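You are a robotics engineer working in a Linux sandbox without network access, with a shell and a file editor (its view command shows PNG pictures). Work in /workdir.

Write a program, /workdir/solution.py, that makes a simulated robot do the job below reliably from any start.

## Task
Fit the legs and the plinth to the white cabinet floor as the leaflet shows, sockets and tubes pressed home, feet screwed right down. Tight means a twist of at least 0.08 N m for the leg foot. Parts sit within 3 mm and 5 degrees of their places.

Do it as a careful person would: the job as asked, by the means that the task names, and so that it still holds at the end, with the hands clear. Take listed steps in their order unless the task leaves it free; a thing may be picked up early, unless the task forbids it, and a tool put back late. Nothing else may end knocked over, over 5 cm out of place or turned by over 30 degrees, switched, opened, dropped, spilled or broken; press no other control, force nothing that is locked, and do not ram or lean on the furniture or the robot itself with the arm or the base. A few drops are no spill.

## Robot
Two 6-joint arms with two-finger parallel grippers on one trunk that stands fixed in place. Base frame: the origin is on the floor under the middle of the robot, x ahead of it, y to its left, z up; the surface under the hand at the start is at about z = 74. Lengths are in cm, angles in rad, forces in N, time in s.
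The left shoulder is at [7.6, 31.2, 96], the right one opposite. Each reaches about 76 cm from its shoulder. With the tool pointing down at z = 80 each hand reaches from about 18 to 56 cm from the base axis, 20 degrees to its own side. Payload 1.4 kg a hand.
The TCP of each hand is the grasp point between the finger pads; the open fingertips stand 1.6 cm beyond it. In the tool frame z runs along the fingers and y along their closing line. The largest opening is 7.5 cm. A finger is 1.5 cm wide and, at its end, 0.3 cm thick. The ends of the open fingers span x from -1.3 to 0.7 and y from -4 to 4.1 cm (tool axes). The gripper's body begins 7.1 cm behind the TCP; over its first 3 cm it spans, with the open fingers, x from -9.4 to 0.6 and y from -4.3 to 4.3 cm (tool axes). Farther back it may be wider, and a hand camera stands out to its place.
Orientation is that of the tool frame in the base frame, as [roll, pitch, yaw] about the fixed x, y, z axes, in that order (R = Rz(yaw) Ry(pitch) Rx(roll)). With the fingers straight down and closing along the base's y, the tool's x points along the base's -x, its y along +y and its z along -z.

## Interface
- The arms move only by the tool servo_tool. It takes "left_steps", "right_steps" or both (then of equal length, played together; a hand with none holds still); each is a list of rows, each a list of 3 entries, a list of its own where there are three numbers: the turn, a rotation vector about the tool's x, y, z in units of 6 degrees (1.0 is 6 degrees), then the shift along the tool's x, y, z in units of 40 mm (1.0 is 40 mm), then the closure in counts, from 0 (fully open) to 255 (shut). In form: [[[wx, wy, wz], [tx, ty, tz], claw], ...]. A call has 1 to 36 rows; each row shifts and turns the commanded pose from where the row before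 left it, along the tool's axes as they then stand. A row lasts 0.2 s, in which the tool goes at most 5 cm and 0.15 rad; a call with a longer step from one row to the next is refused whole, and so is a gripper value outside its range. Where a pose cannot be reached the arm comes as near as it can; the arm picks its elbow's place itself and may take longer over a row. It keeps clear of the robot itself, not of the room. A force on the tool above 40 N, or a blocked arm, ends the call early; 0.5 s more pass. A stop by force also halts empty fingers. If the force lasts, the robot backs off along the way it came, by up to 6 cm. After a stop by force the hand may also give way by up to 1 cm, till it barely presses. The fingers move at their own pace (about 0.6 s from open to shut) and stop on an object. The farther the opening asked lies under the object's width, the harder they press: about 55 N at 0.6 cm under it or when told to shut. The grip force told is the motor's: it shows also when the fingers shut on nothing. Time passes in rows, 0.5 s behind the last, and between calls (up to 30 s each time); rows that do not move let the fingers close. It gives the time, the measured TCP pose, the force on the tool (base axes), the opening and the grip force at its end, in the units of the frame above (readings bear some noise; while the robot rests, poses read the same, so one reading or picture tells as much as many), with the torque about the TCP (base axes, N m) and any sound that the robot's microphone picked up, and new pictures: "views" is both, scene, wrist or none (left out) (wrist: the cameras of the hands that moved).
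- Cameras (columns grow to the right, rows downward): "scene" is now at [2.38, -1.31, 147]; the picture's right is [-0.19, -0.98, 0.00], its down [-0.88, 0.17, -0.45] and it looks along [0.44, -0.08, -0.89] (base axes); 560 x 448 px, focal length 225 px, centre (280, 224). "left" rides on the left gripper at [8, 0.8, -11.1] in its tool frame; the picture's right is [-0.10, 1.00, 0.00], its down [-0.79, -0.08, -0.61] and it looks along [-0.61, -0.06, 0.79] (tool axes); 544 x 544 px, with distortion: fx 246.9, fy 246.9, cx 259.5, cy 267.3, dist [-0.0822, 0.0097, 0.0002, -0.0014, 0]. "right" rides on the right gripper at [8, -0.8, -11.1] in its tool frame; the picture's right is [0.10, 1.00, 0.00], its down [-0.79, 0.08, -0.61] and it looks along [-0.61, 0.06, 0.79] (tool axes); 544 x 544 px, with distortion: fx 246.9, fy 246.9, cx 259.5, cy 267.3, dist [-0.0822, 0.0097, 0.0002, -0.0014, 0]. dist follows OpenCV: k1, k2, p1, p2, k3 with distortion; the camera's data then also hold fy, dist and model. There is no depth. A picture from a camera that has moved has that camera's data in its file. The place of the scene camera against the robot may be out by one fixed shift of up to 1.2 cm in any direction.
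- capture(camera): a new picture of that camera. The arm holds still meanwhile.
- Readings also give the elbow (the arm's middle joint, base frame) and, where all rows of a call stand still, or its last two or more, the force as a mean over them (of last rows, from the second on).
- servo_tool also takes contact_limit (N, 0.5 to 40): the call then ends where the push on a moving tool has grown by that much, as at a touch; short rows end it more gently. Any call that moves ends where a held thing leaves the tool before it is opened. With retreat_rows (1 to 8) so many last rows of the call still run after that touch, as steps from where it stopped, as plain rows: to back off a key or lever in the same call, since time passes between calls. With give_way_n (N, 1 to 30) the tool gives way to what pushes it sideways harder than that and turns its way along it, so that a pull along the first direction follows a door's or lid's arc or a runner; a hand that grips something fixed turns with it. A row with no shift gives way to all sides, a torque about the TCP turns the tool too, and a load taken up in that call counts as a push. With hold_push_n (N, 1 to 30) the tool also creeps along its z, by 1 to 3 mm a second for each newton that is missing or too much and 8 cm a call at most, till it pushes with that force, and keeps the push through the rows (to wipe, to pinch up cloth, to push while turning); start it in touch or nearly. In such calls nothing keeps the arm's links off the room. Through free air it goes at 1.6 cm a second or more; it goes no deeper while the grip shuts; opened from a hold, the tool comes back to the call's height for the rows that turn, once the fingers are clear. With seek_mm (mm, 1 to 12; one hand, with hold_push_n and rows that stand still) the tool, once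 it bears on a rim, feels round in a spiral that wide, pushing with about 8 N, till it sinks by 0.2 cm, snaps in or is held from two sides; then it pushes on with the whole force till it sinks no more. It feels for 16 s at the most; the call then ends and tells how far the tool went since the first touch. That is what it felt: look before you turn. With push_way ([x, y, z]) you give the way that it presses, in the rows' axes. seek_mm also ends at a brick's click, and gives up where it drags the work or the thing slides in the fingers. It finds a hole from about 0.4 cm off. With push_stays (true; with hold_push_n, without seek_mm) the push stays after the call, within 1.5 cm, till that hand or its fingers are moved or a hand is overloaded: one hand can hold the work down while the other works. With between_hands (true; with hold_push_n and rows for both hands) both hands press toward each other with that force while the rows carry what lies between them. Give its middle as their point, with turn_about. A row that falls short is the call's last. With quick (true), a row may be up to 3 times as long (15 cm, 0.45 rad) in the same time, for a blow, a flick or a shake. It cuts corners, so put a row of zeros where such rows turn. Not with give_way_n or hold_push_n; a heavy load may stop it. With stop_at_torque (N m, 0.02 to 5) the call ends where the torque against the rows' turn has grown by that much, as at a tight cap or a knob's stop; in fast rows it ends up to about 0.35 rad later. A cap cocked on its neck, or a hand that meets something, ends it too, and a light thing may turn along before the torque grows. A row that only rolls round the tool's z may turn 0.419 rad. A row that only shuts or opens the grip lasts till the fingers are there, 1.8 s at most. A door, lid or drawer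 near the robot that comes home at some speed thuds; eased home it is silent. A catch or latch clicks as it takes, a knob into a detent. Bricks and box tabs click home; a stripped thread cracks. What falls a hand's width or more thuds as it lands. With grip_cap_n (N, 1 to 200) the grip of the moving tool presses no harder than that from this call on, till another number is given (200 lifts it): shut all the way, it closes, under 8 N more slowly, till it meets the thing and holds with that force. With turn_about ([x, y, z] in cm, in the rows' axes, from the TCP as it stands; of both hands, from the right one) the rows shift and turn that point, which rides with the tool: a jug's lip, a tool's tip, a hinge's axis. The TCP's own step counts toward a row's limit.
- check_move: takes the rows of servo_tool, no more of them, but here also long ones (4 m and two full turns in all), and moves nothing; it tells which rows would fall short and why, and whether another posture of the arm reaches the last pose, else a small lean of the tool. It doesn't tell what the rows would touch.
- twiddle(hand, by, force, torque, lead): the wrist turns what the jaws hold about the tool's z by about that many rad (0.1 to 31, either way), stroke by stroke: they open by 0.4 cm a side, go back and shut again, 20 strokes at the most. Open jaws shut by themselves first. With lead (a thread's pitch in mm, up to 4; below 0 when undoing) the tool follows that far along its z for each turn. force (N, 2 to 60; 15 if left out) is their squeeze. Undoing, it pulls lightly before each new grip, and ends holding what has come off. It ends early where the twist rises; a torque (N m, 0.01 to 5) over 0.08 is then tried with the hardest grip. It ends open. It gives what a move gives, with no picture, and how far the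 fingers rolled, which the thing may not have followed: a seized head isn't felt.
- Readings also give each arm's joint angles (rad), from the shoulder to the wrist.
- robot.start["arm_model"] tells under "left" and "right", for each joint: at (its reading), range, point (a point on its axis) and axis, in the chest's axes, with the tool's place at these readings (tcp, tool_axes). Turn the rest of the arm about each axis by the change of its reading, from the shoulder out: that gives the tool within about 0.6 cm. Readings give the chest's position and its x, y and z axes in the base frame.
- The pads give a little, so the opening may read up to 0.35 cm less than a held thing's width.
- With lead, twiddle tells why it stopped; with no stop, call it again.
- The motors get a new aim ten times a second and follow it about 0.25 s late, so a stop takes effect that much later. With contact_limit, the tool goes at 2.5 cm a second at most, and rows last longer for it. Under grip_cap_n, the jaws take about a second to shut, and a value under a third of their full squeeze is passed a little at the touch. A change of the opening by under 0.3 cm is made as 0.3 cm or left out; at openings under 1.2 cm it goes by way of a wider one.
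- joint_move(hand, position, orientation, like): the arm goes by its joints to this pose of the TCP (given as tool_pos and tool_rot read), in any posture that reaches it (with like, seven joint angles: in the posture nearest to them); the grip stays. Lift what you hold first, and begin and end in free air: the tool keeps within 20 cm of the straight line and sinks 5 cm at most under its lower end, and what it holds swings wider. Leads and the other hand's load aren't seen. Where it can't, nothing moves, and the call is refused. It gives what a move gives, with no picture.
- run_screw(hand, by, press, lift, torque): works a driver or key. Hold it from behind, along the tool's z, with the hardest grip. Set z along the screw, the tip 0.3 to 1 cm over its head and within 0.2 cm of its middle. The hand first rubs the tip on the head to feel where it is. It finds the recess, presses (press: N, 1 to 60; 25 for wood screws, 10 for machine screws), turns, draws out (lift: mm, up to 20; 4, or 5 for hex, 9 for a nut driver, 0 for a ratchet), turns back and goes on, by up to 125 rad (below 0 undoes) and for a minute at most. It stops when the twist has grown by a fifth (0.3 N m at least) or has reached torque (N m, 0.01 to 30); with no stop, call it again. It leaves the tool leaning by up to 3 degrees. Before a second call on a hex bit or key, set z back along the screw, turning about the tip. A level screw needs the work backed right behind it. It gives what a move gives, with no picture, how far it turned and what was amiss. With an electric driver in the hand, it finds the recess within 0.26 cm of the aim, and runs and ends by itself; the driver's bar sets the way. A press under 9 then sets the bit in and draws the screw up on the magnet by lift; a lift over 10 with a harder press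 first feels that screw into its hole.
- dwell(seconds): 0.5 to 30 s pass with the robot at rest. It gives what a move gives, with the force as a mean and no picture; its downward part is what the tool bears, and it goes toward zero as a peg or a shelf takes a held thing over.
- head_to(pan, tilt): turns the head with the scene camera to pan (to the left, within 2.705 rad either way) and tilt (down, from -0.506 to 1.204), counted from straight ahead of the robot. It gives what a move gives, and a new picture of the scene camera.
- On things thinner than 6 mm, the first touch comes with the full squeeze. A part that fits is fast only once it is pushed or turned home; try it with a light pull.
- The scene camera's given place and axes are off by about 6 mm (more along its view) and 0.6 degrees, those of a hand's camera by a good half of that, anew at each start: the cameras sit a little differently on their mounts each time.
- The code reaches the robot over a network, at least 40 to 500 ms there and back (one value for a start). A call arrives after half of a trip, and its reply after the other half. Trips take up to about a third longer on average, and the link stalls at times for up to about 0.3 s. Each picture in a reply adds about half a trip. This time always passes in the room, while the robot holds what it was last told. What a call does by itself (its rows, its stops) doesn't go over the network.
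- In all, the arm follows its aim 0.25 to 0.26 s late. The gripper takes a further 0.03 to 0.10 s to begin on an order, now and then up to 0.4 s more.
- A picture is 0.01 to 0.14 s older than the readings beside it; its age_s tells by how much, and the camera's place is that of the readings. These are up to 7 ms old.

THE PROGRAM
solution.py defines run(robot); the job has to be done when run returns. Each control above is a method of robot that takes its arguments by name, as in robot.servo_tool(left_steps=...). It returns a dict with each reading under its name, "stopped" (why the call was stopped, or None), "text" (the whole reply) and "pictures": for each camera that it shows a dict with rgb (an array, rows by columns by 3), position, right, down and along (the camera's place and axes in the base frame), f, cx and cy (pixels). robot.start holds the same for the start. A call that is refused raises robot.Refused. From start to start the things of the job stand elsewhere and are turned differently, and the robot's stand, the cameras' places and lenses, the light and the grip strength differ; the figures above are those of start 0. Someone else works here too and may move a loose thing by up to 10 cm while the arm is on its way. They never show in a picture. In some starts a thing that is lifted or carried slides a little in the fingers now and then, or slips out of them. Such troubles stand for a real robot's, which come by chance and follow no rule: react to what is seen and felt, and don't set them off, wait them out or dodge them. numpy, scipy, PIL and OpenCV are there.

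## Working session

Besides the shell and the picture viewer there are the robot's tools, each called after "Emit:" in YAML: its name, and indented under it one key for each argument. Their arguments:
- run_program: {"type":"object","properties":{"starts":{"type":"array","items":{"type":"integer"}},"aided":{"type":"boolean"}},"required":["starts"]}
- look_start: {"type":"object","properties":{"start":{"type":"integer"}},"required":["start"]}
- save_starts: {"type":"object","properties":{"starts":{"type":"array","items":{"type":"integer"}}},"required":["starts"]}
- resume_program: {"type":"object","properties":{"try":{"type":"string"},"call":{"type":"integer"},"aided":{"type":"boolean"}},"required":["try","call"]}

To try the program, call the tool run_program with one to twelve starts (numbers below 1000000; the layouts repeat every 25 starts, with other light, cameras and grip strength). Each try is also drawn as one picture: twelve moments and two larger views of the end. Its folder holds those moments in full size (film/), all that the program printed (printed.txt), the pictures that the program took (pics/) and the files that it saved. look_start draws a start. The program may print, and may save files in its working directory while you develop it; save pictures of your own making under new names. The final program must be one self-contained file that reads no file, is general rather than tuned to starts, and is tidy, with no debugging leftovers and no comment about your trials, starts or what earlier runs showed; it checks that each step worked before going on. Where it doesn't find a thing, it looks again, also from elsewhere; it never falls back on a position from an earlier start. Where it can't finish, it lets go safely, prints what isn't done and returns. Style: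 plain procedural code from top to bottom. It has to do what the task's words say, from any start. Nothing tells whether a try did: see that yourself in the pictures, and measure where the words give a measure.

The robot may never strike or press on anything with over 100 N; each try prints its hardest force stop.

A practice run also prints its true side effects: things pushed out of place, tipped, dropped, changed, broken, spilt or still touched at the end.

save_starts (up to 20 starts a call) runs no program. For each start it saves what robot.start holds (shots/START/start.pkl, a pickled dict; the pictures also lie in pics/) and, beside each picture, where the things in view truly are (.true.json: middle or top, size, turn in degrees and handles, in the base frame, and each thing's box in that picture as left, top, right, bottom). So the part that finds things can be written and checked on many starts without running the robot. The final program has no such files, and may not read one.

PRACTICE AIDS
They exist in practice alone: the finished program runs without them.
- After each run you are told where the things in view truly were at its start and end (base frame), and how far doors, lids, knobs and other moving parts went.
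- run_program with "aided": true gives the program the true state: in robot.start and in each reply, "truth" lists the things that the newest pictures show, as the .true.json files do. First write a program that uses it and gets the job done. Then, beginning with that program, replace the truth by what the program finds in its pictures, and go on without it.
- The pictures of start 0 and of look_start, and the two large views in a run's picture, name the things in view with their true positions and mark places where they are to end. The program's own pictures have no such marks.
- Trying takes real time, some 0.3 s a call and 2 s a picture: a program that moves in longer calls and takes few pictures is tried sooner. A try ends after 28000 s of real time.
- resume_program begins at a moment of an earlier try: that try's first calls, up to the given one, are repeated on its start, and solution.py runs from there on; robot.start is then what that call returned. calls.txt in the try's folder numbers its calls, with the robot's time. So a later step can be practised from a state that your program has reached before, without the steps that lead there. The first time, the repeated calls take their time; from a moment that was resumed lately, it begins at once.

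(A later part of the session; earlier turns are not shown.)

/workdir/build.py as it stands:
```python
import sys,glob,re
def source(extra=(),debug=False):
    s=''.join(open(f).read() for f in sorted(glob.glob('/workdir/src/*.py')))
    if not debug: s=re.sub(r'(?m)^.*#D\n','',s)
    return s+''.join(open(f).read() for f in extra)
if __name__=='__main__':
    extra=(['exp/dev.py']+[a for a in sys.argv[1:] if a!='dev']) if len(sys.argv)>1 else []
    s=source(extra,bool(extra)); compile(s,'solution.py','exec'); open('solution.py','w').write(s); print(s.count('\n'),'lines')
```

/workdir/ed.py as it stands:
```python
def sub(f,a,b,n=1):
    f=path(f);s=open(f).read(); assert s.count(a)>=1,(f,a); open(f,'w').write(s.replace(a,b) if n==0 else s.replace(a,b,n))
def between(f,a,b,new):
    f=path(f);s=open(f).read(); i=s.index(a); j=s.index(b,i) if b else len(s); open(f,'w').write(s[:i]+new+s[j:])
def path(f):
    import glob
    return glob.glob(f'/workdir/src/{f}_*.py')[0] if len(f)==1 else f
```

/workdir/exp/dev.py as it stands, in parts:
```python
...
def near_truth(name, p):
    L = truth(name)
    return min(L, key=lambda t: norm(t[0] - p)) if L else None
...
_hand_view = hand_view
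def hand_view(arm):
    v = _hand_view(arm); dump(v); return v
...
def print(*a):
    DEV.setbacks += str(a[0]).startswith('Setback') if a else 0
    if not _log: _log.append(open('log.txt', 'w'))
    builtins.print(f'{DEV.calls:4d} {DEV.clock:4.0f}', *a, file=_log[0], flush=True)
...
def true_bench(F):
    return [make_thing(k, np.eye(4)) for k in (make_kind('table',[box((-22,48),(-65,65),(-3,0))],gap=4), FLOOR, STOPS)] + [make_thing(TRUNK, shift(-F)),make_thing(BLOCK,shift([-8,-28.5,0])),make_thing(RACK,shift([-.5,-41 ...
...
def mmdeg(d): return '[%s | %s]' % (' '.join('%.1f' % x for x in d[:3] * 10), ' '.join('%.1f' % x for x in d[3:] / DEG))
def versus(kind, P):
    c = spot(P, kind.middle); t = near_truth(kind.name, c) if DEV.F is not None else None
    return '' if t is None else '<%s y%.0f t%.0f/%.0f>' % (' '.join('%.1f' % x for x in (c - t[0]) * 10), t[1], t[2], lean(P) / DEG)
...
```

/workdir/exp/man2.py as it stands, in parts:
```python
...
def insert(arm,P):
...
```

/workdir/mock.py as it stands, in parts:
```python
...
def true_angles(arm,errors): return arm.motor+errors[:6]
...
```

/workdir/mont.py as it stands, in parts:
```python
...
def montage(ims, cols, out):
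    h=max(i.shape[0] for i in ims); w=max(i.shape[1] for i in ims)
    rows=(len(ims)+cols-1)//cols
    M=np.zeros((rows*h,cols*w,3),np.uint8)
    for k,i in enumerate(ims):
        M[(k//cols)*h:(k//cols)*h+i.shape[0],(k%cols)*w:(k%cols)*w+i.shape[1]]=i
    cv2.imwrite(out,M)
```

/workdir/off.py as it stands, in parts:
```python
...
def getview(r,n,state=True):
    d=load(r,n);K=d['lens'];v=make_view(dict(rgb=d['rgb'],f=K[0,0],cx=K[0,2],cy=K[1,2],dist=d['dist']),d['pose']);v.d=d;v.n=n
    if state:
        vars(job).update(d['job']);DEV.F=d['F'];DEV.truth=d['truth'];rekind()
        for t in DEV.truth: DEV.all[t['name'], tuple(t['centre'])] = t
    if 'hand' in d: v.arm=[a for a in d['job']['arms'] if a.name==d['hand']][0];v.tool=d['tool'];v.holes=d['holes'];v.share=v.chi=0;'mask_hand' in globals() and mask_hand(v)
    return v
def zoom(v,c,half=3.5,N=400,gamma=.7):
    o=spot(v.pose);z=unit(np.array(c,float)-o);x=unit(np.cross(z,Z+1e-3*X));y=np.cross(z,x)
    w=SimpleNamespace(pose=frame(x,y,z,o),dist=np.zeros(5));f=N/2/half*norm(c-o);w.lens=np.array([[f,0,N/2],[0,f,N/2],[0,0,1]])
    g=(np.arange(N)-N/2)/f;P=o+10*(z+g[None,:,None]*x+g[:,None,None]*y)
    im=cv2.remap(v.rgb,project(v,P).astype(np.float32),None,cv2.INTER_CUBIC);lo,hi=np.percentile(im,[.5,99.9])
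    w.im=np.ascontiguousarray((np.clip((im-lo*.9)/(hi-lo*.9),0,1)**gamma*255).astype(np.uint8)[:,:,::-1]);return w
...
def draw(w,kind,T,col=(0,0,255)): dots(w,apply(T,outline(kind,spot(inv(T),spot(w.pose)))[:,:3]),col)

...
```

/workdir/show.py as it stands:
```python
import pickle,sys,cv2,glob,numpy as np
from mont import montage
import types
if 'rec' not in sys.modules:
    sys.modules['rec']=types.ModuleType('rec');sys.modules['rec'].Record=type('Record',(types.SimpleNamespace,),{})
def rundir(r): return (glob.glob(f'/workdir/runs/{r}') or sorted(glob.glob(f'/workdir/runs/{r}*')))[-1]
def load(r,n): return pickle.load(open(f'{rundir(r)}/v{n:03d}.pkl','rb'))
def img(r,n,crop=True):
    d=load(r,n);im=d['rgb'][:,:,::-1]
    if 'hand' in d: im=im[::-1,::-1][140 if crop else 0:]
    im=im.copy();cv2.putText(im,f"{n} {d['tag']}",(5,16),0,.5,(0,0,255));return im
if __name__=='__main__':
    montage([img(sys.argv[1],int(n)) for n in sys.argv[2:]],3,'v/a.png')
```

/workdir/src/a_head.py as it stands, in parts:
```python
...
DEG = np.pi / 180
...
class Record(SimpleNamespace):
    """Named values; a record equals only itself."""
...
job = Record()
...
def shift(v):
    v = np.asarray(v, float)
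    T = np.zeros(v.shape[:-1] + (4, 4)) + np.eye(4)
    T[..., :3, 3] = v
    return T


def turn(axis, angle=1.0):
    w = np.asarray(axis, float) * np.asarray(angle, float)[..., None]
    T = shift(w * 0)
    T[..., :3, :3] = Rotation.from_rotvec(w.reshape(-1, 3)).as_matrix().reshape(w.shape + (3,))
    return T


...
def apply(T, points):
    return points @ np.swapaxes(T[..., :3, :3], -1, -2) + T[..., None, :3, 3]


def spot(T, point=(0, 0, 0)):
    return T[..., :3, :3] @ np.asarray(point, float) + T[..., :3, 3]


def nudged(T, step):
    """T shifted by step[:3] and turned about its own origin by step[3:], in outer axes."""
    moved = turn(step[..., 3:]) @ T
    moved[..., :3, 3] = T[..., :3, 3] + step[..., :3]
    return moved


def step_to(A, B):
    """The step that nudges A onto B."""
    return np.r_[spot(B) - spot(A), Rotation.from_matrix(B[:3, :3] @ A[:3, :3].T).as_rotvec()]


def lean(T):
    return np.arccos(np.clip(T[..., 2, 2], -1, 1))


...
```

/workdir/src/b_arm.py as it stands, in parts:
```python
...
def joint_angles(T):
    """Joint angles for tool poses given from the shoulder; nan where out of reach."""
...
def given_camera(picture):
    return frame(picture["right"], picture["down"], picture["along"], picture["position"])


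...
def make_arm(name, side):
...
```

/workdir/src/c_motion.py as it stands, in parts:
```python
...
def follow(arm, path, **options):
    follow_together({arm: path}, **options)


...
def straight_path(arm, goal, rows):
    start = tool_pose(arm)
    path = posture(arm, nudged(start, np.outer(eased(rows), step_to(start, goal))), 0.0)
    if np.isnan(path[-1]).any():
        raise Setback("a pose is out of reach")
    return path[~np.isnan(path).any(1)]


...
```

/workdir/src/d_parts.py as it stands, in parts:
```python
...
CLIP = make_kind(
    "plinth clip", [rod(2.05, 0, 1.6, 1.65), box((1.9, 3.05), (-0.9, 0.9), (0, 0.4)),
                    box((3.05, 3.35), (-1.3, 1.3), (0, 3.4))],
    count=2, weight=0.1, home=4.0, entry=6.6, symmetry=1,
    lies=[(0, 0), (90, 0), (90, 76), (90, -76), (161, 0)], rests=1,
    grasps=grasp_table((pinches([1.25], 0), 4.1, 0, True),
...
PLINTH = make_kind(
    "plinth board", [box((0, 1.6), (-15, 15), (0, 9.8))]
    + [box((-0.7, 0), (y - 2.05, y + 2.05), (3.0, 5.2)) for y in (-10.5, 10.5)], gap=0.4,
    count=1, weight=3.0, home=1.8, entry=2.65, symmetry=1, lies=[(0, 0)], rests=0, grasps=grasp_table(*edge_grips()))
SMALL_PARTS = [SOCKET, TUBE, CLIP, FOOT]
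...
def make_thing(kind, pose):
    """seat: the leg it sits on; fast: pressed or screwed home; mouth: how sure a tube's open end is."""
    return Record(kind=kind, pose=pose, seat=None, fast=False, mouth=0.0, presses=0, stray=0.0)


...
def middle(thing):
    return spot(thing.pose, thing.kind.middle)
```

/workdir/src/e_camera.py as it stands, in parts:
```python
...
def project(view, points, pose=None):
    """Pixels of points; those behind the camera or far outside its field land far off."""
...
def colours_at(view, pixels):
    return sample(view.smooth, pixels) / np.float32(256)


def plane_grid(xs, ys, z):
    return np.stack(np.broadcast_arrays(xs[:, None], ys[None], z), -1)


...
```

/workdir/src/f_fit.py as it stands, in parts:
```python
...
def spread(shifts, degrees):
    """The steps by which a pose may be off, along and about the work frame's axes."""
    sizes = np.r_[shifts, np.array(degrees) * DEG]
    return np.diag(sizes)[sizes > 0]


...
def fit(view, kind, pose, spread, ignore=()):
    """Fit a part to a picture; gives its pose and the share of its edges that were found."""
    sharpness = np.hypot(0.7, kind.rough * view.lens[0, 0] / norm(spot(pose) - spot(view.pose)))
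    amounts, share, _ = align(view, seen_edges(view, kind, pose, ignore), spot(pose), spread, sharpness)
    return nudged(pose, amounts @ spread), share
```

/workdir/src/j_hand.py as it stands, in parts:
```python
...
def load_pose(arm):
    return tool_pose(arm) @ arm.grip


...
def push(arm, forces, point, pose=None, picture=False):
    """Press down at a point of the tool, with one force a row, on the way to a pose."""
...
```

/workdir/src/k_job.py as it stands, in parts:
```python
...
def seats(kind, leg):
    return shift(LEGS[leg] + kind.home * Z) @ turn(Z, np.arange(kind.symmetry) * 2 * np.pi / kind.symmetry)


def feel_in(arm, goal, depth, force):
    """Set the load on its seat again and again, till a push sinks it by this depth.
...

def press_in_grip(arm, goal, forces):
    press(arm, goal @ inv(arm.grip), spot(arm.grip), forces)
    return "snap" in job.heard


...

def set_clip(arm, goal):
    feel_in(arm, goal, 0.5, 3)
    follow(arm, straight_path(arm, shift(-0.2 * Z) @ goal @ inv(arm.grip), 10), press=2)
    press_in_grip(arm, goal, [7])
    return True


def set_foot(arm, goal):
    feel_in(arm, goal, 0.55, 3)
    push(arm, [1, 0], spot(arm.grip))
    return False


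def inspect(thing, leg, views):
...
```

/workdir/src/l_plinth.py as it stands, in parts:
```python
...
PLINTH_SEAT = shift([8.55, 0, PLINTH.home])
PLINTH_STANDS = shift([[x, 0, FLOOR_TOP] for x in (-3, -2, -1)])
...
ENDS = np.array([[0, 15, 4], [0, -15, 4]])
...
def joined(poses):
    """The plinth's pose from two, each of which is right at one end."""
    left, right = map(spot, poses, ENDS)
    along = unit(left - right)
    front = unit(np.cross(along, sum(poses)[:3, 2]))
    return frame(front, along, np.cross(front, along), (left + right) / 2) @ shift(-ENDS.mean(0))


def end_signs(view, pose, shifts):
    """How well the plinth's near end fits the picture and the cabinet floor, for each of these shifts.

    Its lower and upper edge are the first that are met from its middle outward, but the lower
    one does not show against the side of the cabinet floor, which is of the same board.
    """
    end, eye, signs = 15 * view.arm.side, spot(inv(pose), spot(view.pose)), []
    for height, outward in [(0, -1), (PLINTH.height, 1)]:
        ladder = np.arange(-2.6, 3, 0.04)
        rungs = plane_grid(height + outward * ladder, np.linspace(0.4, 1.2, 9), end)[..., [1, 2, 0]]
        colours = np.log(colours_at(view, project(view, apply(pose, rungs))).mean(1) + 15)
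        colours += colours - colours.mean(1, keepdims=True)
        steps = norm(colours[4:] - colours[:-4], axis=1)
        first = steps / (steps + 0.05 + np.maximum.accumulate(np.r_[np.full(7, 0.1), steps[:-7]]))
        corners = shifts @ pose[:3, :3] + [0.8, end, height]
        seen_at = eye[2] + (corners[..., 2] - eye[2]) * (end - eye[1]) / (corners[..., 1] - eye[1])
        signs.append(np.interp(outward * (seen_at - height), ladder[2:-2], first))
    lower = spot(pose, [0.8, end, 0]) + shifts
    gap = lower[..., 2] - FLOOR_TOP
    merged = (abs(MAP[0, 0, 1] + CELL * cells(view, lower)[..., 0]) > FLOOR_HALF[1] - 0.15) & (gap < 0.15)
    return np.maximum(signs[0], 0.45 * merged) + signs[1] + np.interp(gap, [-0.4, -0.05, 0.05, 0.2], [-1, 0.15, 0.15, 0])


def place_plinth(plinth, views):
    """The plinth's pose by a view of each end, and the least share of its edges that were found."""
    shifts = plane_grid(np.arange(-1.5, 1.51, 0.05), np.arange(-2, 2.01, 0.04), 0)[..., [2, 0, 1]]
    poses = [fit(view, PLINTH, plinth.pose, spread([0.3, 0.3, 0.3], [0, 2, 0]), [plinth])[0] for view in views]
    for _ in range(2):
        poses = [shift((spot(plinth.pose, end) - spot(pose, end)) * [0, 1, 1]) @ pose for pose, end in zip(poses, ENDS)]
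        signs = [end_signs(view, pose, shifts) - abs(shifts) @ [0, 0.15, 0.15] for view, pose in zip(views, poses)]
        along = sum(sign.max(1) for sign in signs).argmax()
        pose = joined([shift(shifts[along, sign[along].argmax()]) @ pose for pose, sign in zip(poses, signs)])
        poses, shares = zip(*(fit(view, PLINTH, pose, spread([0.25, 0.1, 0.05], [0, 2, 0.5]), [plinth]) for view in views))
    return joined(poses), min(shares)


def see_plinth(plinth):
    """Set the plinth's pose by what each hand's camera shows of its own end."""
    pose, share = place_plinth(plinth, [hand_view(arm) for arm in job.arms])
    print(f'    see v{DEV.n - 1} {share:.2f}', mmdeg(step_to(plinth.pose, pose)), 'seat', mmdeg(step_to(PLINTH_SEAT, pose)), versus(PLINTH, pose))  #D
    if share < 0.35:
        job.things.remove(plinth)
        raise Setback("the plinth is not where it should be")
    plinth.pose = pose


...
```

```bash
cd /workdir && cat > /tmp/p.py <<'EOF'
import sys; sys.path.insert(0,'/workdir')
from ed import *
between('k','def set_clip','def set_foot','''def set_clip(arm, goal):
    """Slide a clip down its tube by short stages. Where it catches it is not forced: let go, it comes free."""
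    feel_in(arm, goal, 0.5, 3)
    for height in np.linspace(CLIP.entry - 0.5, -0.1, 8)[1:]:
        follow(arm, straight_path(arm, shift(height * Z) @ goal @ inv(arm.grip), 3), rest=1, press=2)
        print('    stage', round(height, 1), mmdeg(step_to(goal, load_pose(arm))), arm.reply[arm.name + '_force'][2])  #D
        if step_to(goal, load_pose(arm))[2] > height + 0.7:
            break
    push(arm, [1, 0], spot(arm.grip))
    return True


''')
sub('k','''def press_in_grip(arm, goal, forces):''','''def press_in_grip(arm, goal, forces):''')
EOF
python3 /tmp/p.py; grep -n "def hand_view" -B75 -A25 src/e_camera.py src/g_find.py src/f_fit.py src/i_look.py | cut -d- -f3- | cut -c1-170 | head -130
```

```text
    """The step that brings a view onto the holes it shows, and the doubt that is left."""
    slack = 0.02 + 2 * np.sqrt(np.trace(doubt[3:, 3:]) + np.trace(doubt[:3, :3]) / 400)
    pixels, holes = match_holes(view, slack)
    while len(holes) >= (9 if slack > 0.15 else 2):
        step = np.zeros(6)
        for _ in range(4):
            miss, slope = jacobian(
                lambda s: (project(view, holes, nudged(view.pose, s)) - pixels).ravel() / 0.3, step)
            known = slope.T @ slope + inv(doubt)
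            step -= np.linalg.solve(known, slope.T @ miss + inv(doubt) @ step)
        miss = norm(miss.reshape(-1, 2), axis=1)
        if miss.max() < 2.2:
            if len(holes) < SURE_HOLES and step @ inv(doubt) @ step > 10 * len(holes):
                break
            view.holes = len(holes)
            return step, inv(known)
        keep = miss < miss.max()
        pixels, holes = pixels[keep], holes[keep]
    return np.zeros(6), doubt


def step_by_edges(view, doubt):
    """The step that brings a view onto the edges of the floor and of its fitted parts."""
    fitted = [thing for thing in job.things if thing.seat is not None and thing.kind in (SOCKET, TUBE)]
    edges = np.vstack([seen_edges(view, FLOOR_FACE, np.eye(4))]
                      + [seen_edges(view, thing.kind, thing.pose, [thing]) for thing in fitted])
    edges[:, 6] *= np.minimum(10 / norm(edges[:, :3] - spot(view.pose), axis=1), 0.6)
    steps = 1.5 * np.linalg.cholesky(doubt).T
    amounts, view.share, known = align(view, edges, spot(view.pose), steps)
    if view.share < 0.5:
        return np.zeros(6), doubt
    return -amounts @ steps, steps.T @ inv(known + 1.25 * np.eye(6)) @ steps


def calibrate(arm, view):
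    """Refine this view's pose, and the arm's errors, on what it shows of the cabinet floor.

    Where the holes belie what was learnt before, that is put in doubt again.
    """
    told = view.pose
    _, rates = jacobian(lambda e: step_to(told, camera_pose(arm, e)), arm.errors)
    noise = np.diag(np.r_[np.full(3, 0.05), np.full(3, 0.12 * DEG)] ** 2)
    trials = []
    for drift in (ERROR_DRIFT, 0.3 * ERROR_SPREAD):
        unknown, view.holes = arm.doubt + np.diag(drift ** 2), 0
        doubt = rates @ unknown @ rates.T + noise
        step, left = step_by_holes(view, doubt)
        trials.append((view.holes * (step @ inv(doubt) @ step < 60), unknown, doubt, step, left))
    belied = trials[1][0] >= max(trials[0][0] + 3, SURE_HOLES)
    view.holes, arm.doubt, doubt, step, left = trials[int(belied)]
    view.pose, view.share = nudged(told, step), 0.0
    if belied: print('  BELIED', arm.name, view.holes, mmdeg(step))  #D
    if np.trace(left[3:, 3:]) < DEG ** 2:
        step, left = step_by_edges(view, left)
        view.pose = nudged(view.pose, step)
    step = step_to(told, view.pose)
    view.chi = step @ inv(doubt) @ step  #D
    if step @ inv(doubt) @ step < 60:
        gain = arm.doubt @ rates.T @ inv(doubt)
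        arm.errors = arm.errors + gain @ step
        arm.doubt = arm.doubt - gain @ (doubt - left) @ gain.T
        arm.q = true_angles(arm, arm.errors)


def mask_hand(view):
    """Mark the pixels that the fingers and their rails cover."""
    finger = np.array([[0.7, 0, 1.7], [-0.9, 0, 1.7], [-4.5, 0, -2.2], [-7.5, 0, -5], [0.7, 0.3, 1.7],
                       [0.7, 2.4, -5], [0.7, 2.4, -7], [0.7, 0, -7]]) + Y * view.arm.opening / 2
    rails = np.array([[x, y, z] for x, z in [(-9.4, -4), (0.7, -5.8), (0.7, -12)] for y in (-5, 5)])
    for solid in (finger, finger * [1, -1, 1], rails):
        corners = cv2.convexHull(np.rint(project(view, apply(view.tool, solid))).astype(np.int32))
        cv2.fillConvexPoly(view.free, corners, 0)
        cv2.polylines(view.free, [corners], True, 0, 5)


src/e_camera.py:197:def hand_view(arm):
    """The picture that came with the last move, or else a new one."""
    if arm.name not in arm.reply["pictures"] or arm.reply is job.robot.start:
        send(arm, [arm.command], picture=True)
    view = make_view(arm.reply["pictures"].pop(arm.name), camera_pose(arm, arm.errors))
    view.arm, view.tool = arm, tool_pose(arm)
    mask_hand(view)
    if arm.load:
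        arm.load.pose = load_pose(arm)
    calibrate(arm, view)
    view.tool = view.pose @ inv(nudged(arm.mount, arm.errors[12:18]))
    return view
```

Emit:
save_starts:
  starts: [132,133]

```text
shots/132: start.pkl, pics/000_scene.true.json, pics/000_right.true.json, pics/000_left.true.json
shots/133: start.pkl, pics/000_scene.true.json, pics/000_right.true.json, pics/000_left.true.json
```

```bash
cd /workdir && cat > rp.py <<'EOF'
# rebuild calibration + views from a production run's pictures
exec(open('off.py').read())
def picture_of(f):
    j=json.load(open(f[:-3]+'json')); j['rgb']=cv2.imread(f)[:,:,::-1].copy(); return j
def pics(run,a,b):
    L=[(int(f.split('/')[-1].split('_')[0]),f.split('_')[-1][:-4],f) for f in glob.glob(f'runs/{run}/pics/*t.png')]
    return sorted(x for x in L if a<=x[0]<=b)
def view_of(hand,f,opening=7.5):
    arm=[a for a in job.arms if a.name==hand][0]; p=picture_of(f)
    arm.motor=joint_angles(inv(arm.root)@given_camera(p)@inv(arm.mount)); arm.command=arm.motor.copy(); arm.way=np.zeros(6)
    arm.q=true_angles(arm,arm.errors); arm.opening=opening; arm.reply={'pictures':{hand:p}}
    return _hand_view(arm)
def begin(run,start,F,upto=60):
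    st=pickle.load(open(f'shots/{start}/start.pkl','rb'))
    vars(job).update(robot=Record(start=st),things=[],bench=[],whites={},heard='',squeeze=200,rakings=0,leeway=.4,dice=np.random.default_rng(0))
    job.arms=[make_arm('left',1),make_arm('right',-1)]; job.base=shift(-np.r_[F,74])
    for arm in job.arms: arm.shoulder=job.base@arm.root
    for n,h,f in pics(run,1,upto): v=view_of(h,f); print(n,h[0],v.holes,end='; ')
    print()
def all_fitted():
    job.things=[]
    for kind in SMALL_PARTS:
        for leg in range(kind.count):
            t=make_thing(kind,seats(kind,leg)[0]); t.seat=leg; t.fast=True; job.things.append(t)
EOF
cat > t133.py <<'EOF'
exec(open('rp.py').read())
run='047_start133'; begin(run,133,[44.55,-4.05]); job.bench=true_bench(np.array([44.5,-4,74.]))[:4]; all_fitted()
p=make_thing(PLINTH,PLINTH_STANDS[1]); job.things.append(p)
for n,h,f in pics(run,784,803): v=view_of(h,f); print(n,h,v.holes,round(v.share,2))
V={}
def pair(a,b,op):
    return [view_of(h,[f for n,hh,f in pics(run,m,m) if hh==h][0],op) for h,m in (('left',a),('right',b))]
vs=pair(809,810,3.1)
best=max((place_plinth(make_thing(PLINTH,s),vs)[::-1]+(i,) for i,s in enumerate(PLINTH_STANDS)),key=lambda e:e[0]); p.pose=best[1]; print(best[0],apply(p.pose,ENDS))
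ims=[]
for n in (815,816,817,818):
    vs=pair(n,n,1.5)
    if n>815: p.pose=joined([v.tool@a.grip for v,a in zip(vs,job.arms)])
    prior=p.pose; p.pose,share=place_plinth(p,vs)
    print(n,'cal',[round(v.share,2) for v in vs],'share %.2f'%share,'prior ends',(apply(prior,ENDS)-4*Z).ravel(),'seen',(apply(p.pose,ENDS)-4*Z).ravel())
    for v,a,e in zip(vs,job.arms,ENDS):
        a.grip=inv(v.tool)@p.pose
        w=zoom(v,spot(prior,e),8,330); draw(w,PLINTH,prior,(255,0,0)); draw(w,PLINTH,p.pose); ims.append(w.im)
    V[n]=(vs,prior)
montage(ims,4,'v/a.png')
EOF
python3 t133.py
```

```text
8 l 15; 10 l 14; 11 l 10; 13 l 13; 17 r 15; 19 r 13; 20 r 10; 22 r 11; 28 r 0; 30 r 6; 33 r 7; 36 r 0; 40 l 0; 43 l 0; 46 l 2; 49 l 0; 51 l 0; 54 l 10; 56 l 0; 
784 right 0 0.94
786 right 0 0.85
796 right 0 0.83
798 right 0 0.93
800 right 0 0.79
803 left 0 0.75
0.6176515540850931 [[ -2.66  15.04   5.8 ]
 [ -2.62 -14.96   5.79]]
815 cal [np.float64(0.79), np.float64(0.82)] share 0.53 prior ends [ -2.66  15.04   1.8   -2.62 -14.96   1.79] seen [ -2.64  15.13   1.74  -2.71 -14.87   1.82]
816 cal [np.float64(0.79), np.float64(0.79)] share 0.46 prior ends [ -2.76  15.05  13.47  -2.81 -14.94  14.03] seen [ -2.81  14.66  13.48  -2.8  -15.34  13.46]
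817 cal [np.float64(0.69), np.float64(0.6)] share 0.51 prior ends [  9.22  15.07  13.31   9.04 -14.93  13.21] seen [  9.18  14.92  13.5    8.88 -14.99  11.21]
818 cal [np.float64(0.74), np.float64(0.66)] share 0.55 prior ends [  9.65  15.12   7.19   9.75 -14.88   7.61] seen [  9.68  15.07   7.18   9.63 -14.93   7.59]
```

View /workdir/v/a.png

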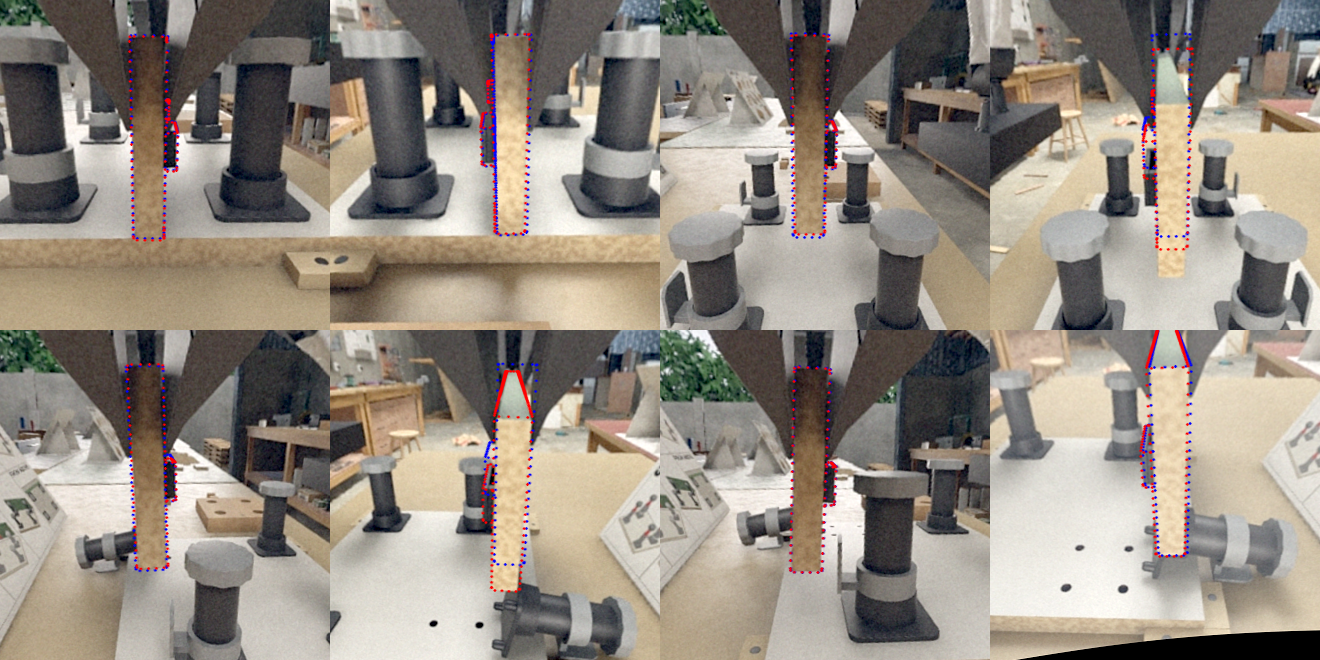

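```bash
cd /workdir && sed -n 152,160p src/d_parts.py; sed -n 1,30p src/a_head.py; RUNS="034_start50 034_start51 034_start52 034_start53 034_start60 034_start66 034_start68 034_start72 042_start100 042_start103 042_start106 042_start108 042_start109 042_start217 042_start242 042_start271 042_start275 043_start257 032_start19"; echo $RUNS > plruns.txt
cat > pl2.py <<'EOF'
# place_plinth on logged pairs, prior raised at one end (as after a slide)
import sys
exec(open('off.py').read())
rng=np.random.default_rng(0);E={0:[],1:[]}
for r in sys.argv[1:]:
    ns=[int(x) for x in re.findall(r'see v(\d+)',open(rundir(r)+'/log.txt').read())];out=''
    for i,n in enumerate(ns):
        a=getview(r,n-1);b=getview(r,n);p=[t for t in job.things if t.kind is PLINTH][0]
        tr=near_truth('plinth board',middle(p))
        if tr is None or tr[2]>8: continue
        p.pose=shift((tr[0]-middle(p))*[0,1,1])@p.pose
        base=nudged(p.pose,np.r_[0,0,0,-np.arcsin(p.pose[2,1]),0,0])
        for mode in (0,1):
            if mode and base[2,3]<6: continue
            p.pose=nudged(base,rng.uniform(-1,1,6)*[.2,.7,.5,1.5*DEG,1*DEG,0])
            if mode:
                s=rng.uniform(1.5,3.3); p.pose=nudged(p.pose,np.r_[0,0,s/2,rng.choice([-1,1])*s/30,0,0])
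            pose,share=place_plinth(p,[a,b]);e=(spot(pose,PLINTH.middle)-tr[0])*10;E[mode].append(np.r_[e,lean(pose)/DEG-tr[2],share])
            if abs(e).max()>3 or abs(E[mode][-1][3])>2 or share<0.37: out+=f' m{mode} v{n} z{base[2,3]:.0f} {e.round(0)} t{tr[2]}/{lean(pose)/DEG:.0f} s{share:.2f};'
    if out: print(r,len(ns),out[:400])
for m in E:
    A=np.array(E[m]);print(m,len(A),'bad',(abs(A[:,:3]).max(1)>3).sum(),np.median(A,0),A.std(0),A[:,4].min())
EOF
time python3 pl2.py $RUNS 2>&1 | tail -3
```

```text
                       (shift(3.2 * X) @ turn(Z, 90 * DEG) @ pinches([2.7], 0, sides=2), 0.3, 3, False)))
FOOT = make_kind(
    "leg foot", [rod(0.75, 0, 0.25), rod(1.0, 0.25, 2.2), rod(2.3, 2.2, 3.4)], rough=0.06,
    count=4, weight=0.3, home=8.4, entry=2.2, symmetry=24, lies=[(58, 0), (0, 0), (180, 0), (90, 0)], rests=2,
    grasps=grasp_table((pinches([2.8], 0.6), 4.7, 0, True), (pinches([3.1], 0), 4.7, 3, True)))
PLINTH = make_kind(
    "plinth board", [box((0, 1.6), (-15, 15), (0, 9.8))]
    + [box((-0.7, 0), (y - 2.05, y + 2.05), (3.0, 5.2)) for y in (-10.5, 10.5)], gap=0.4,
    count=1, weight=3.0, home=1.8, entry=2.65, symmetry=1, lies=[(0, 0)], rests=0, grasps=grasp_table(*edge_grips()))
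"""Fit four legs and the plinth to the cabinet floor, in the order of the leaflet.

Lengths are in cm, angles in rad, forces in N. Poses are 4 x 4 matrices in the work
frame: its origin is on the table under the middle of the cabinet floor, x points to
the plinth's side and z up.
"""
import re
from itertools import product
from types import SimpleNamespace

import cv2
import numpy as np
from numpy.lib.stride_tricks import sliding_window_view
from numpy.linalg import inv, norm
from scipy.spatial.transform import Rotation

DEG = np.pi / 180
X, Y, Z = np.eye(3)


class Record(SimpleNamespace):
    """Named values; a record equals only itself."""
    __eq__, __ne__, __hash__ = object.__eq__, object.__ne__, object.__hash__


job = Record()


class Setback(Exception):
    """A step did not work out; look again and start it anew."""
    def load(r,n): return pickle.load(open(f'{rundir(r)}/v{n:03d}.pkl','rb'))
                                      ~~~~^^^^^^^^^^^^^^^^^^^^^^^^^^^^^^^^^^
FileNotFoundError: [Errno 2] No such file or directory: '/workdir/runs/034_start50/v138.pkl'
real	0m0.457s
user	0m0.590s
sys	0m0.049s
```

```bash
cd /workdir && for d in runs/0[234]*; do n=$(ls $d/v*.pkl 2>/dev/null | wc -l); [ $n -gt 0 ] && [ -f $d/log.txt ] && echo -n "$(basename $d):$n:$(grep -c 'see v' $d/log.txt) "; done; echo; df -h /workdir | tail -1; nproc
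```

```text
020_start10:60:0 020_start19:86:0 020_start2:47:0 020_start3:109:0 022_start10:41:0 022_start19:95:0 022_start2:40:0 022_start3:93:0 023_start3:46:0 024_start11:108:0 024_start13:40:0 024_start16:82:0 024_start19:239:0 024_start2:127:0 024_start3:187:0 024_start7:196:0 024_start9:104:0 025_start2:253:0 026_start2:28:8 027_start16:36:0 027_start19:41:0 027_start7:41:0 028_start0:152:10 028_start1:141:8 028_start12:159:1 028_start16:211:10 028_start18:154:8 028_start20:237:11 028_start3:172:22 028_start9:158:4 029_start10:171:10 029_start13:154:10 029_start19:92:0 029_start2:145:9 029_start22:151:10 029_start24:124:0 029_start4:140:9 029_start7:100:0 030_start19:85:0 030_start24:19:0 030_start32:96:0 030_start44:77:0 030_start7:92:0 031_start19:70:0 031_start24:36:0 031_start32:41:0 031_start44:70:0 031_start69:75:0 031_start7:31:0 032_start11:161:8 032_start15:150:8 032_start17:148:0 032_start19:242:11 032_start21:140:8 032_start23:88:9 032_start5:160:15 032_start6:134:9 032_start8:138:9 033_start12:126:8 033_start14:142:8 033_start17:140:8 033_start20:146:12 033_start24:158:8 033_start36:123:9 033_start48:131:8 033_start9:108:8 034_start32:47:0 034_start50:41:8 034_start51:61:8 034_start52:112:8 034_start53:118:8 034_start57:30:0 034_start60:54:8 034_start66:132:8 034_start68:52:8 034_start72:115:8 036_start32:146:0 042_start100:156:14 042_start103:158:10 042_start106:134:8 042_start108:157:10 042_start109:126:8 042_start217:148:8 042_start242:145:8 042_start257:169:0 042_start271:175:10 042_start275:161:8 043_start257:12:0 046_start108:44:8 
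/dev/vda        252G   25G   57G  30% /
2
```

```bash
cd /workdir && echo 042_start100 042_start103 042_start106 042_start108 042_start109 042_start217 042_start242 042_start271 042_start275 > plA.txt; echo 033_start12 033_start14 033_start17 033_start20 033_start24 033_start36 033_start48 032_start19 032_start5 > plB.txt
cat > pl2.sh <<'EOF'
export OMP_NUM_THREADS=1 OPENBLAS_NUM_THREADS=1
python3 pl2.py $(cat plA.txt) > /tmp/plA 2>&1 & python3 pl2.py $(cat plB.txt) > /tmp/plB 2>&1; wait; tail -n ${1:-2} /tmp/plA /tmp/plB | cut -c1-330
EOF
time sh pl2.sh 2
```

```text
==> /tmp/plA <==
0 84 bad 0 [ 0.51  0.4  -0.13  0.26  0.58] [0.38 0.69 0.36 0.38 0.07] 0.3850572833922397
1 28 bad 15 [0.57 0.05 4.12 0.57 0.53] [0.58 2.02 5.68 1.97 0.08] 0.3518925289073122

==> /tmp/plB <==
                                      ~~~~^^^^^^^^^^^^^^^^^^^^^^^^^^^^^^^^^^
FileNotFoundError: [Errno 2] No such file or directory: '/workdir/runs/033_start12/v116.pkl'
real	0m9.594s
user	0m8.621s
sys	0m0.257s
```

```bash
cd /workdir && python3 - <<'EOF'
from ed import *
sub('pl2.py',"        a=getview(r,n-1);b=getview(r,n);p=","        if not all(os.path.exists(f'{rundir(r)}/v{m:03d}.pkl') for m in (n-1,n)): continue\n        a=getview(r,n-1);b=getview(r,n);p=")
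open('plB.txt','w').write('033_start12 033_start14 033_start17 033_start20 033_start24 033_start36 033_start48 033_start9 032_start19 032_start5 032_start6 032_start8 032_start11 032_start15 032_start21 034_start52 034_start53 034_start66 034_start72 046_start108')
EOF
sh pl2.sh 2; python3 - <<'EOF'
import os; os.chdir('/workdir')
from ed import *
sub('l','ladder = np.arange(-2.6, 3, 0.04)','ladder = np.arange(-4.2, 4.4, 0.04)')
sub('l','np.arange(-2, 2.01, 0.04), 0)','np.arange(-3.6, 2.01, 0.04), 0)')
EOF
sh pl2.sh 12; python3 t133.py | tail -4
```

```text
==> /tmp/plA <==
0 84 bad 0 [ 0.51  0.4  -0.13  0.26  0.58] [0.38 0.69 0.36 0.38 0.07] 0.3850572833922397
1 28 bad 15 [0.57 0.05 4.12 0.57 0.53] [0.58 2.02 5.68 1.97 0.08] 0.3518925289073122

==> /tmp/plB <==
0 159 bad 4 [ 0.35  0.33 -0.11  0.27  0.56] [0.48 1.1  0.53 0.46 0.07] 0.39470983967432954
1 60 bad 40 [ 0.48  0.5  10.72  3.4   0.51] [0.9  2.96 7.24 2.64 0.1 ] 0.23606592293972856
==> /tmp/plA <==
0 84 bad 0 [ 0.52  0.39 -0.13  0.26  0.57] [0.38 0.71 0.35 0.37 0.07] 0.3807985675576137
1 28 bad 0 [ 0.62  0.53 -0.14  0.25  0.57] [0.37 0.55 0.36 0.36 0.08] 0.3706068003605598

==> /tmp/plB <==
033_start17 8  m1 v134 z13 [ 1.  4. -0.] t1/0 s0.59;
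033_start48 8  m0 v132 z3 [ 0.  8. -0.] t3/4 s0.61;
032_start19 11  m0 v232 z14 [-1.  1. -5.] t1/2 s0.46; m1 v232 z14 [-1.  1. -5.] t1/2 s0.45;
032_start5 15  m0 v159 z2 [-0.  5.  1.] t0/1 s0.58;
034_start52 8  m0 v134 z3 [-1.  4.  0.] t3/5 s0.56;
0 159 bad 4 [ 0.36  0.37 -0.11  0.26  0.56] [0.48 1.13 0.54 0.46 0.07] 0.39470983965928413
1 60 bad 2 [ 0.5   0.3  -0.17  0.14  0.59] [0.57 0.84 0.75 0.52 0.07] 0.41268720699990236
815 cal [np.float64(0.79), np.float64(0.82)] share 0.53 prior ends [ -2.66  15.04   1.8   -2.62 -14.96   1.79] seen [ -2.64  15.13   1.74  -2.71 -14.87   1.82]
816 cal [np.float64(0.79), np.float64(0.79)] share 0.46 prior ends [ -2.76  15.05  13.47  -2.81 -14.94  14.03] seen [ -2.81  14.66  13.48  -2.8  -15.34  13.46]
817 cal [np.float64(0.69), np.float64(0.6)] share 0.52 prior ends [  9.22  15.07  13.31   9.04 -14.93  13.21] seen [  9.18  14.81  13.46   8.88 -15.12  11.44]
818 cal [np.float64(0.74), np.float64(0.66)] share 0.57 prior ends [  9.65  15.     7.15   9.74 -15.     7.85] seen [  9.68  15.04   7.16   9.62 -14.95   7.62]
```

```bash
cd /workdir && cat >> t133.py <<'EOF'
vs,prior=V[816]
shifts = plane_grid(np.arange(-1.5, 1.51, 0.05), np.arange(-3.6, 2.01, 0.04), 0)[..., [2, 0, 1]]
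for v in vs:
    pose=fit(v, PLINTH, prior, spread([0.3, 0.3, 0.3], [0, 2, 0]), [p])[0]; print('prefit',mmdeg(step_to(prior,pose)))
    e=ENDS[int(v.arm.side<0)]
    pose=shift((spot(prior, e) - spot(pose, e)) * [0, 1, 1]) @ pose
    s=end_signs(v,pose,shifts)
    for j in range(0,141,7): print(' z %.1f best %.2f at y %.2f'%(shifts[0,j,2],s[:,j:j+7].max(),shifts[s[:,j:j+7].max(1).argmax(),0,1]),end=';')
    print()
    end=15*v.arm.side
    for height, outward in [(0, -1), (PLINTH.height, 1)]:
        ladder = np.arange(-4.2, 4.4, 0.04)
        rungs = plane_grid(height + outward * ladder, np.linspace(0.4, 1.2, 9), end)[..., [1, 2, 0]]
        colours = np.log(colours_at(v, project(v, apply(pose, rungs))).mean(1) + 15)
        colours += colours - colours.mean(1, keepdims=True)
        steps = norm(colours[4:] - colours[:-4], axis=1)
        first = steps / (steps + 0.05 + np.maximum.accumulate(np.r_[np.full(7, 0.1), steps[:-7]]))
        pk=[i for i in range(1,len(first)-1) if first[i]>0.3 and first[i]>=first[i-1] and first[i]>first[i+1]]
        print('  edge',height,[(round(float(outward*ladder[2:-2][i]),2),round(float(first[i]),2)) for i in pk])
EOF
python3 t133.py | tail -8
```

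```text
prefit [-0.5 -4.9 -0.4 | 0.0 0.3 0.0]
 z -3.6 best 0.43 at y -1.50; z -3.3 best 0.47 at y 0.35; z -3.0 best 0.51 at y -0.85; z -2.8 best 0.51 at y 0.85; z -2.5 best 0.33 at y 1.10; z -2.2 best 0.28 at y 0.10; z -1.9 best 0.29 at y 0.60; z -1.6 best 0.28 at y -1.50; z -1.4 best 0.34 at y 1.30; z -1.1 best 0.40 at y -1.50; z -0.8 best 0.88 at y -1.40; z -0.5 best 0.98 at y -0.80; z -0.2 best 1.35 at y -0.40; z 0.0 best 1.30 at y -0.35; z 0.3 best 0.98 at y 0.40; z 0.6 best 1.04 at y 0.95; z 0.9 best 1.40 at y 1.50; z 1.2 best 1.30 at y 1.50; z 1.4 best 0.99 at y -0.75; z 1.7 best 1.05 at y -0.75; z 2.0 best 0.60 at y -1.25;
  edge 0 [(2.04, 0.41), (1.16, 0.42), (0.84, 0.33), (0.72, 0.34), (0.24, 0.76)]
  edge 9.8 [(-3.4, 0.35), (-3.16, 0.42), (-2.76, 0.47), (-0.32, 0.33), (-0.08, 0.6), (1.52, 0.66), (1.64, 0.44), (2.84, 0.4), (4.12, 0.48)]
prefit [-0.8 -0.5 -3.5 | -0.0 1.5 0.0]
 z -3.6 best 0.87 at y 0.95; z -3.3 best 1.02 at y 0.45; z -3.0 best 1.26 at y 0.25; z -2.8 best 1.05 at y 0.05; z -2.5 best 0.73 at y -0.50; z -2.2 best 0.73 at y -0.55; z -1.9 best 0.69 at y -0.90; z -1.6 best 0.96 at y -1.40; z -1.4 best 0.82 at y -1.50; z -1.1 best 0.65 at y 0.75; z -0.8 best 0.67 at y 0.25; z -0.5 best 0.68 at y 0.20; z -0.2 best 0.45 at y -0.35; z 0.0 best 0.42 at y -0.70; z 0.3 best 0.37 at y -1.10; z 0.6 best 0.48 at y -1.45; z 0.9 best 0.42 at y 0.70; z 1.2 best 0.54 at y 1.50; z 1.4 best 0.84 at y -1.40; z 1.7 best 1.07 at y 0.55; z 2.0 best 0.98 at y 0.50;
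  edge 0 [(2.6, 0.38), (2.2, 0.45), (1.96, 0.33), (-2.64, 0.56)]
  edge 9.8 [(-3.32, 0.31), (-2.84, 0.7), (-1.52, 0.41), (-0.92, 0.38), (-0.52, 0.41), (1.84, 0.65), (2.0, 0.43), (2.2, 0.57), (3.12, 0.31), (4.16, 0.44)]
```

```bash
cd /workdir && python3 - <<'EOF'
from ed import *
sub('l','ladder = np.arange(-4.2, 4.4, 0.04)','ladder = np.arange(-2.6, 3, 0.04)')
between('l','def place_plinth','def see_plinth','''def fit_ends(plinth, guess, views):
    """The plinth's pose near a guess by a view of each end, the least share of its edges that were found, and its merit."""
    shifts = plane_grid(np.arange(-1.5, 1.51, 0.05), np.arange(-2, 2.01, 0.04), 0)[..., [2, 0, 1]]
    poses = [fit(view, PLINTH, guess, spread([0.3, 0.3, 0.3], [0, 2, 0]), [plinth])[0] for view in views]
    for _ in range(2):
        poses = [shift((spot(guess, end) - spot(pose, end)) * [0, 1, 1]) @ pose for pose, end in zip(poses, ENDS)]
        signs = [end_signs(view, pose, shifts) - abs(shifts) @ [0, 0.15, 0.15] for view, pose in zip(views, poses)]
        merits = sum(sign.max(1) for sign in signs)
        along = merits.argmax()
        pose = joined([shift(shifts[along, sign[along].argmax()]) @ pose for pose, sign in zip(poses, signs)])
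        poses, shares = zip(*(fit(view, PLINTH, pose, spread([0.25, 0.1, 0.05], [0, 2, 0.5]), [plinth]) for view in views))
    return Record(pose=joined(poses), share=min(shares), merit=merits.max() + 2 * sum(shares))


def place_plinth(plinth, views):
    """The plinth's best fit: about where it is reckoned to be, or with one end slid down in the fingers."""
    slid = [shift(end) @ turn(X, np.sign(end[1]) * 5 * DEG) @ shift(-end) for end in ENDS]
    fits = [fit_ends(plinth, plinth.pose @ slide, views) for slide in [np.eye(4)] + slid]
    DEV.merits = [round(found.merit, 2) for found in fits]  #D
    return fits[np.argmax(np.array([found.merit for found in fits]) - [0, 0.3, 0.3])]


''')
sub('l','''    pose, share = place_plinth(plinth, [hand_view(arm) for arm in job.arms])
    print(f'    see v{DEV.n - 1} {share:.2f}', mmdeg(step_to(plinth.pose, pose)), 'seat', mmdeg(step_to(PLINTH_SEAT, pose)), versus(PLINTH, pose))  #D
    if share < 0.35:''','''    found = place_plinth(plinth, [hand_view(arm) for arm in job.arms])
    print(f'    see v{DEV.n - 1} {found.share:.2f}', *DEV.merits, mmdeg(step_to(plinth.pose, found.pose)), 'seat', mmdeg(step_to(PLINTH_SEAT, found.pose)), versus(PLINTH, found.pose))  #D
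    if found.share < 0.35:''')
sub('l','''should be")
    plinth.pose = pose''','''should be")
    plinth.pose = found.pose''')
sub('pl2.py','pose,share=place_plinth(p,[a,b]);','f=place_plinth(p,[a,b]);pose,share=f.pose,f.share;G[mode].append(max(DEV.merits[1:])-DEV.merits[0]);')
sub('pl2.py','E={0:[],1:[]}','E={0:[],1:[]};G={0:[],1:[]}')
sub('pl2.py','A[:,4].min())',"A[:,4].min().round(2),'gain',np.sort(G[m])[-6:] if m==0 else np.sort(G[m])[::6])")
s=open('t133.py').read(); s=s[:s.index('vs,prior=V[816]')]
s=s.replace("best=max((place_plinth(make_thing(PLINTH,s),vs)[::-1]+(i,) for i,s in enumerate(PLINTH_STANDS)),key=lambda e:e[0]); p.pose=best[1]; print(best[0],apply(p.pose,ENDS))","p.pose=max((place_plinth(make_thing(PLINTH,s),vs) for s in PLINTH_STANDS),key=lambda e:e.share).pose")
s=s.replace("p.pose,share=place_plinth(p,vs)","f=place_plinth(p,vs); p.pose,share=f.pose,f.share; print(DEV.merits)")
open('t133.py','w').write(s)
EOF
sh pl2.sh 12; python3 t133.py | tail -8
```

```text
==> /tmp/plA <==
0 84 bad 0 [ 0.51  0.4  -0.13  0.26  0.58] [0.38 0.69 0.36 0.38 0.07] 0.39 gain [-0.14 -0.14 -0.14 -0.11 -0.1  -0.01]
1 28 bad 0 [ 0.63  0.58 -0.11  0.24  0.57] [0.38 0.54 0.37 0.37 0.08] 0.41 gain [-0.13  0.05  0.62  0.78  1.14]

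==> /tmp/plB <==
033_start48 8  m0 v132 z3 [ 0.  8. -0.] t3/4 s0.61;
032_start19 11  m0 v232 z14 [-1.  1. -5.] t1/2 s0.46; m1 v232 z14 [-1.  1. -5.] t1/2 s0.45;
032_start5 15  m1 v141 z7 [-1.  3. 11.] t2/5 s0.49; m0 v159 z2 [-0.  5.  1.] t0/1 s0.58;
034_start52 8  m0 v134 z3 [-1.  4.  0.] t3/5 s0.56;
0 159 bad 4 [ 0.35  0.33 -0.11  0.27  0.56] [0.48 1.1  0.53 0.46 0.07] 0.39 gain [-0.1  -0.1  -0.09 -0.06 -0.04 -0.01]
1 60 bad 2 [ 0.45  0.33 -0.09  0.16  0.58] [0.61 0.74 1.6  0.65 0.08] 0.41 gain [-0.27  0.04  0.21  0.45  0.66  0.83  0.99  1.09  1.2   1.39]
[np.float64(5.01), np.float64(3.22), np.float64(3.22)]
815 cal [np.float64(0.79), np.float64(0.82)] share 0.53 prior ends [ -2.66  15.04   1.8   -2.62 -14.96   1.79] seen [ -2.64  15.13   1.74  -2.71 -14.87   1.82]
[np.float64(4.05), np.float64(4.8), np.float64(3.3)]
816 cal [np.float64(0.79), np.float64(0.79)] share 0.57 prior ends [ -2.76  15.05  13.47  -2.81 -14.94  14.03] seen [ -2.81  14.57  13.58  -2.78 -15.35  11.31]
[np.float64(4.87), np.float64(3.83), np.float64(3.52)]
817 cal [np.float64(0.68), np.float64(0.55)] share 0.50 prior ends [  9.22  14.99  13.43   8.98 -14.92  11.06] seen [  9.18  14.96  13.52   8.88 -14.94  11.13]
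[np.float64(5.21), np.float64(3.62), np.float64(3.7)]
818 cal [np.float64(0.74), np.float64(0.66)] share 0.57 prior ends [  9.65  15.16   7.21   9.75 -14.84   7.52] seen [  9.68  15.05   7.16   9.62 -14.95   7.61]
```

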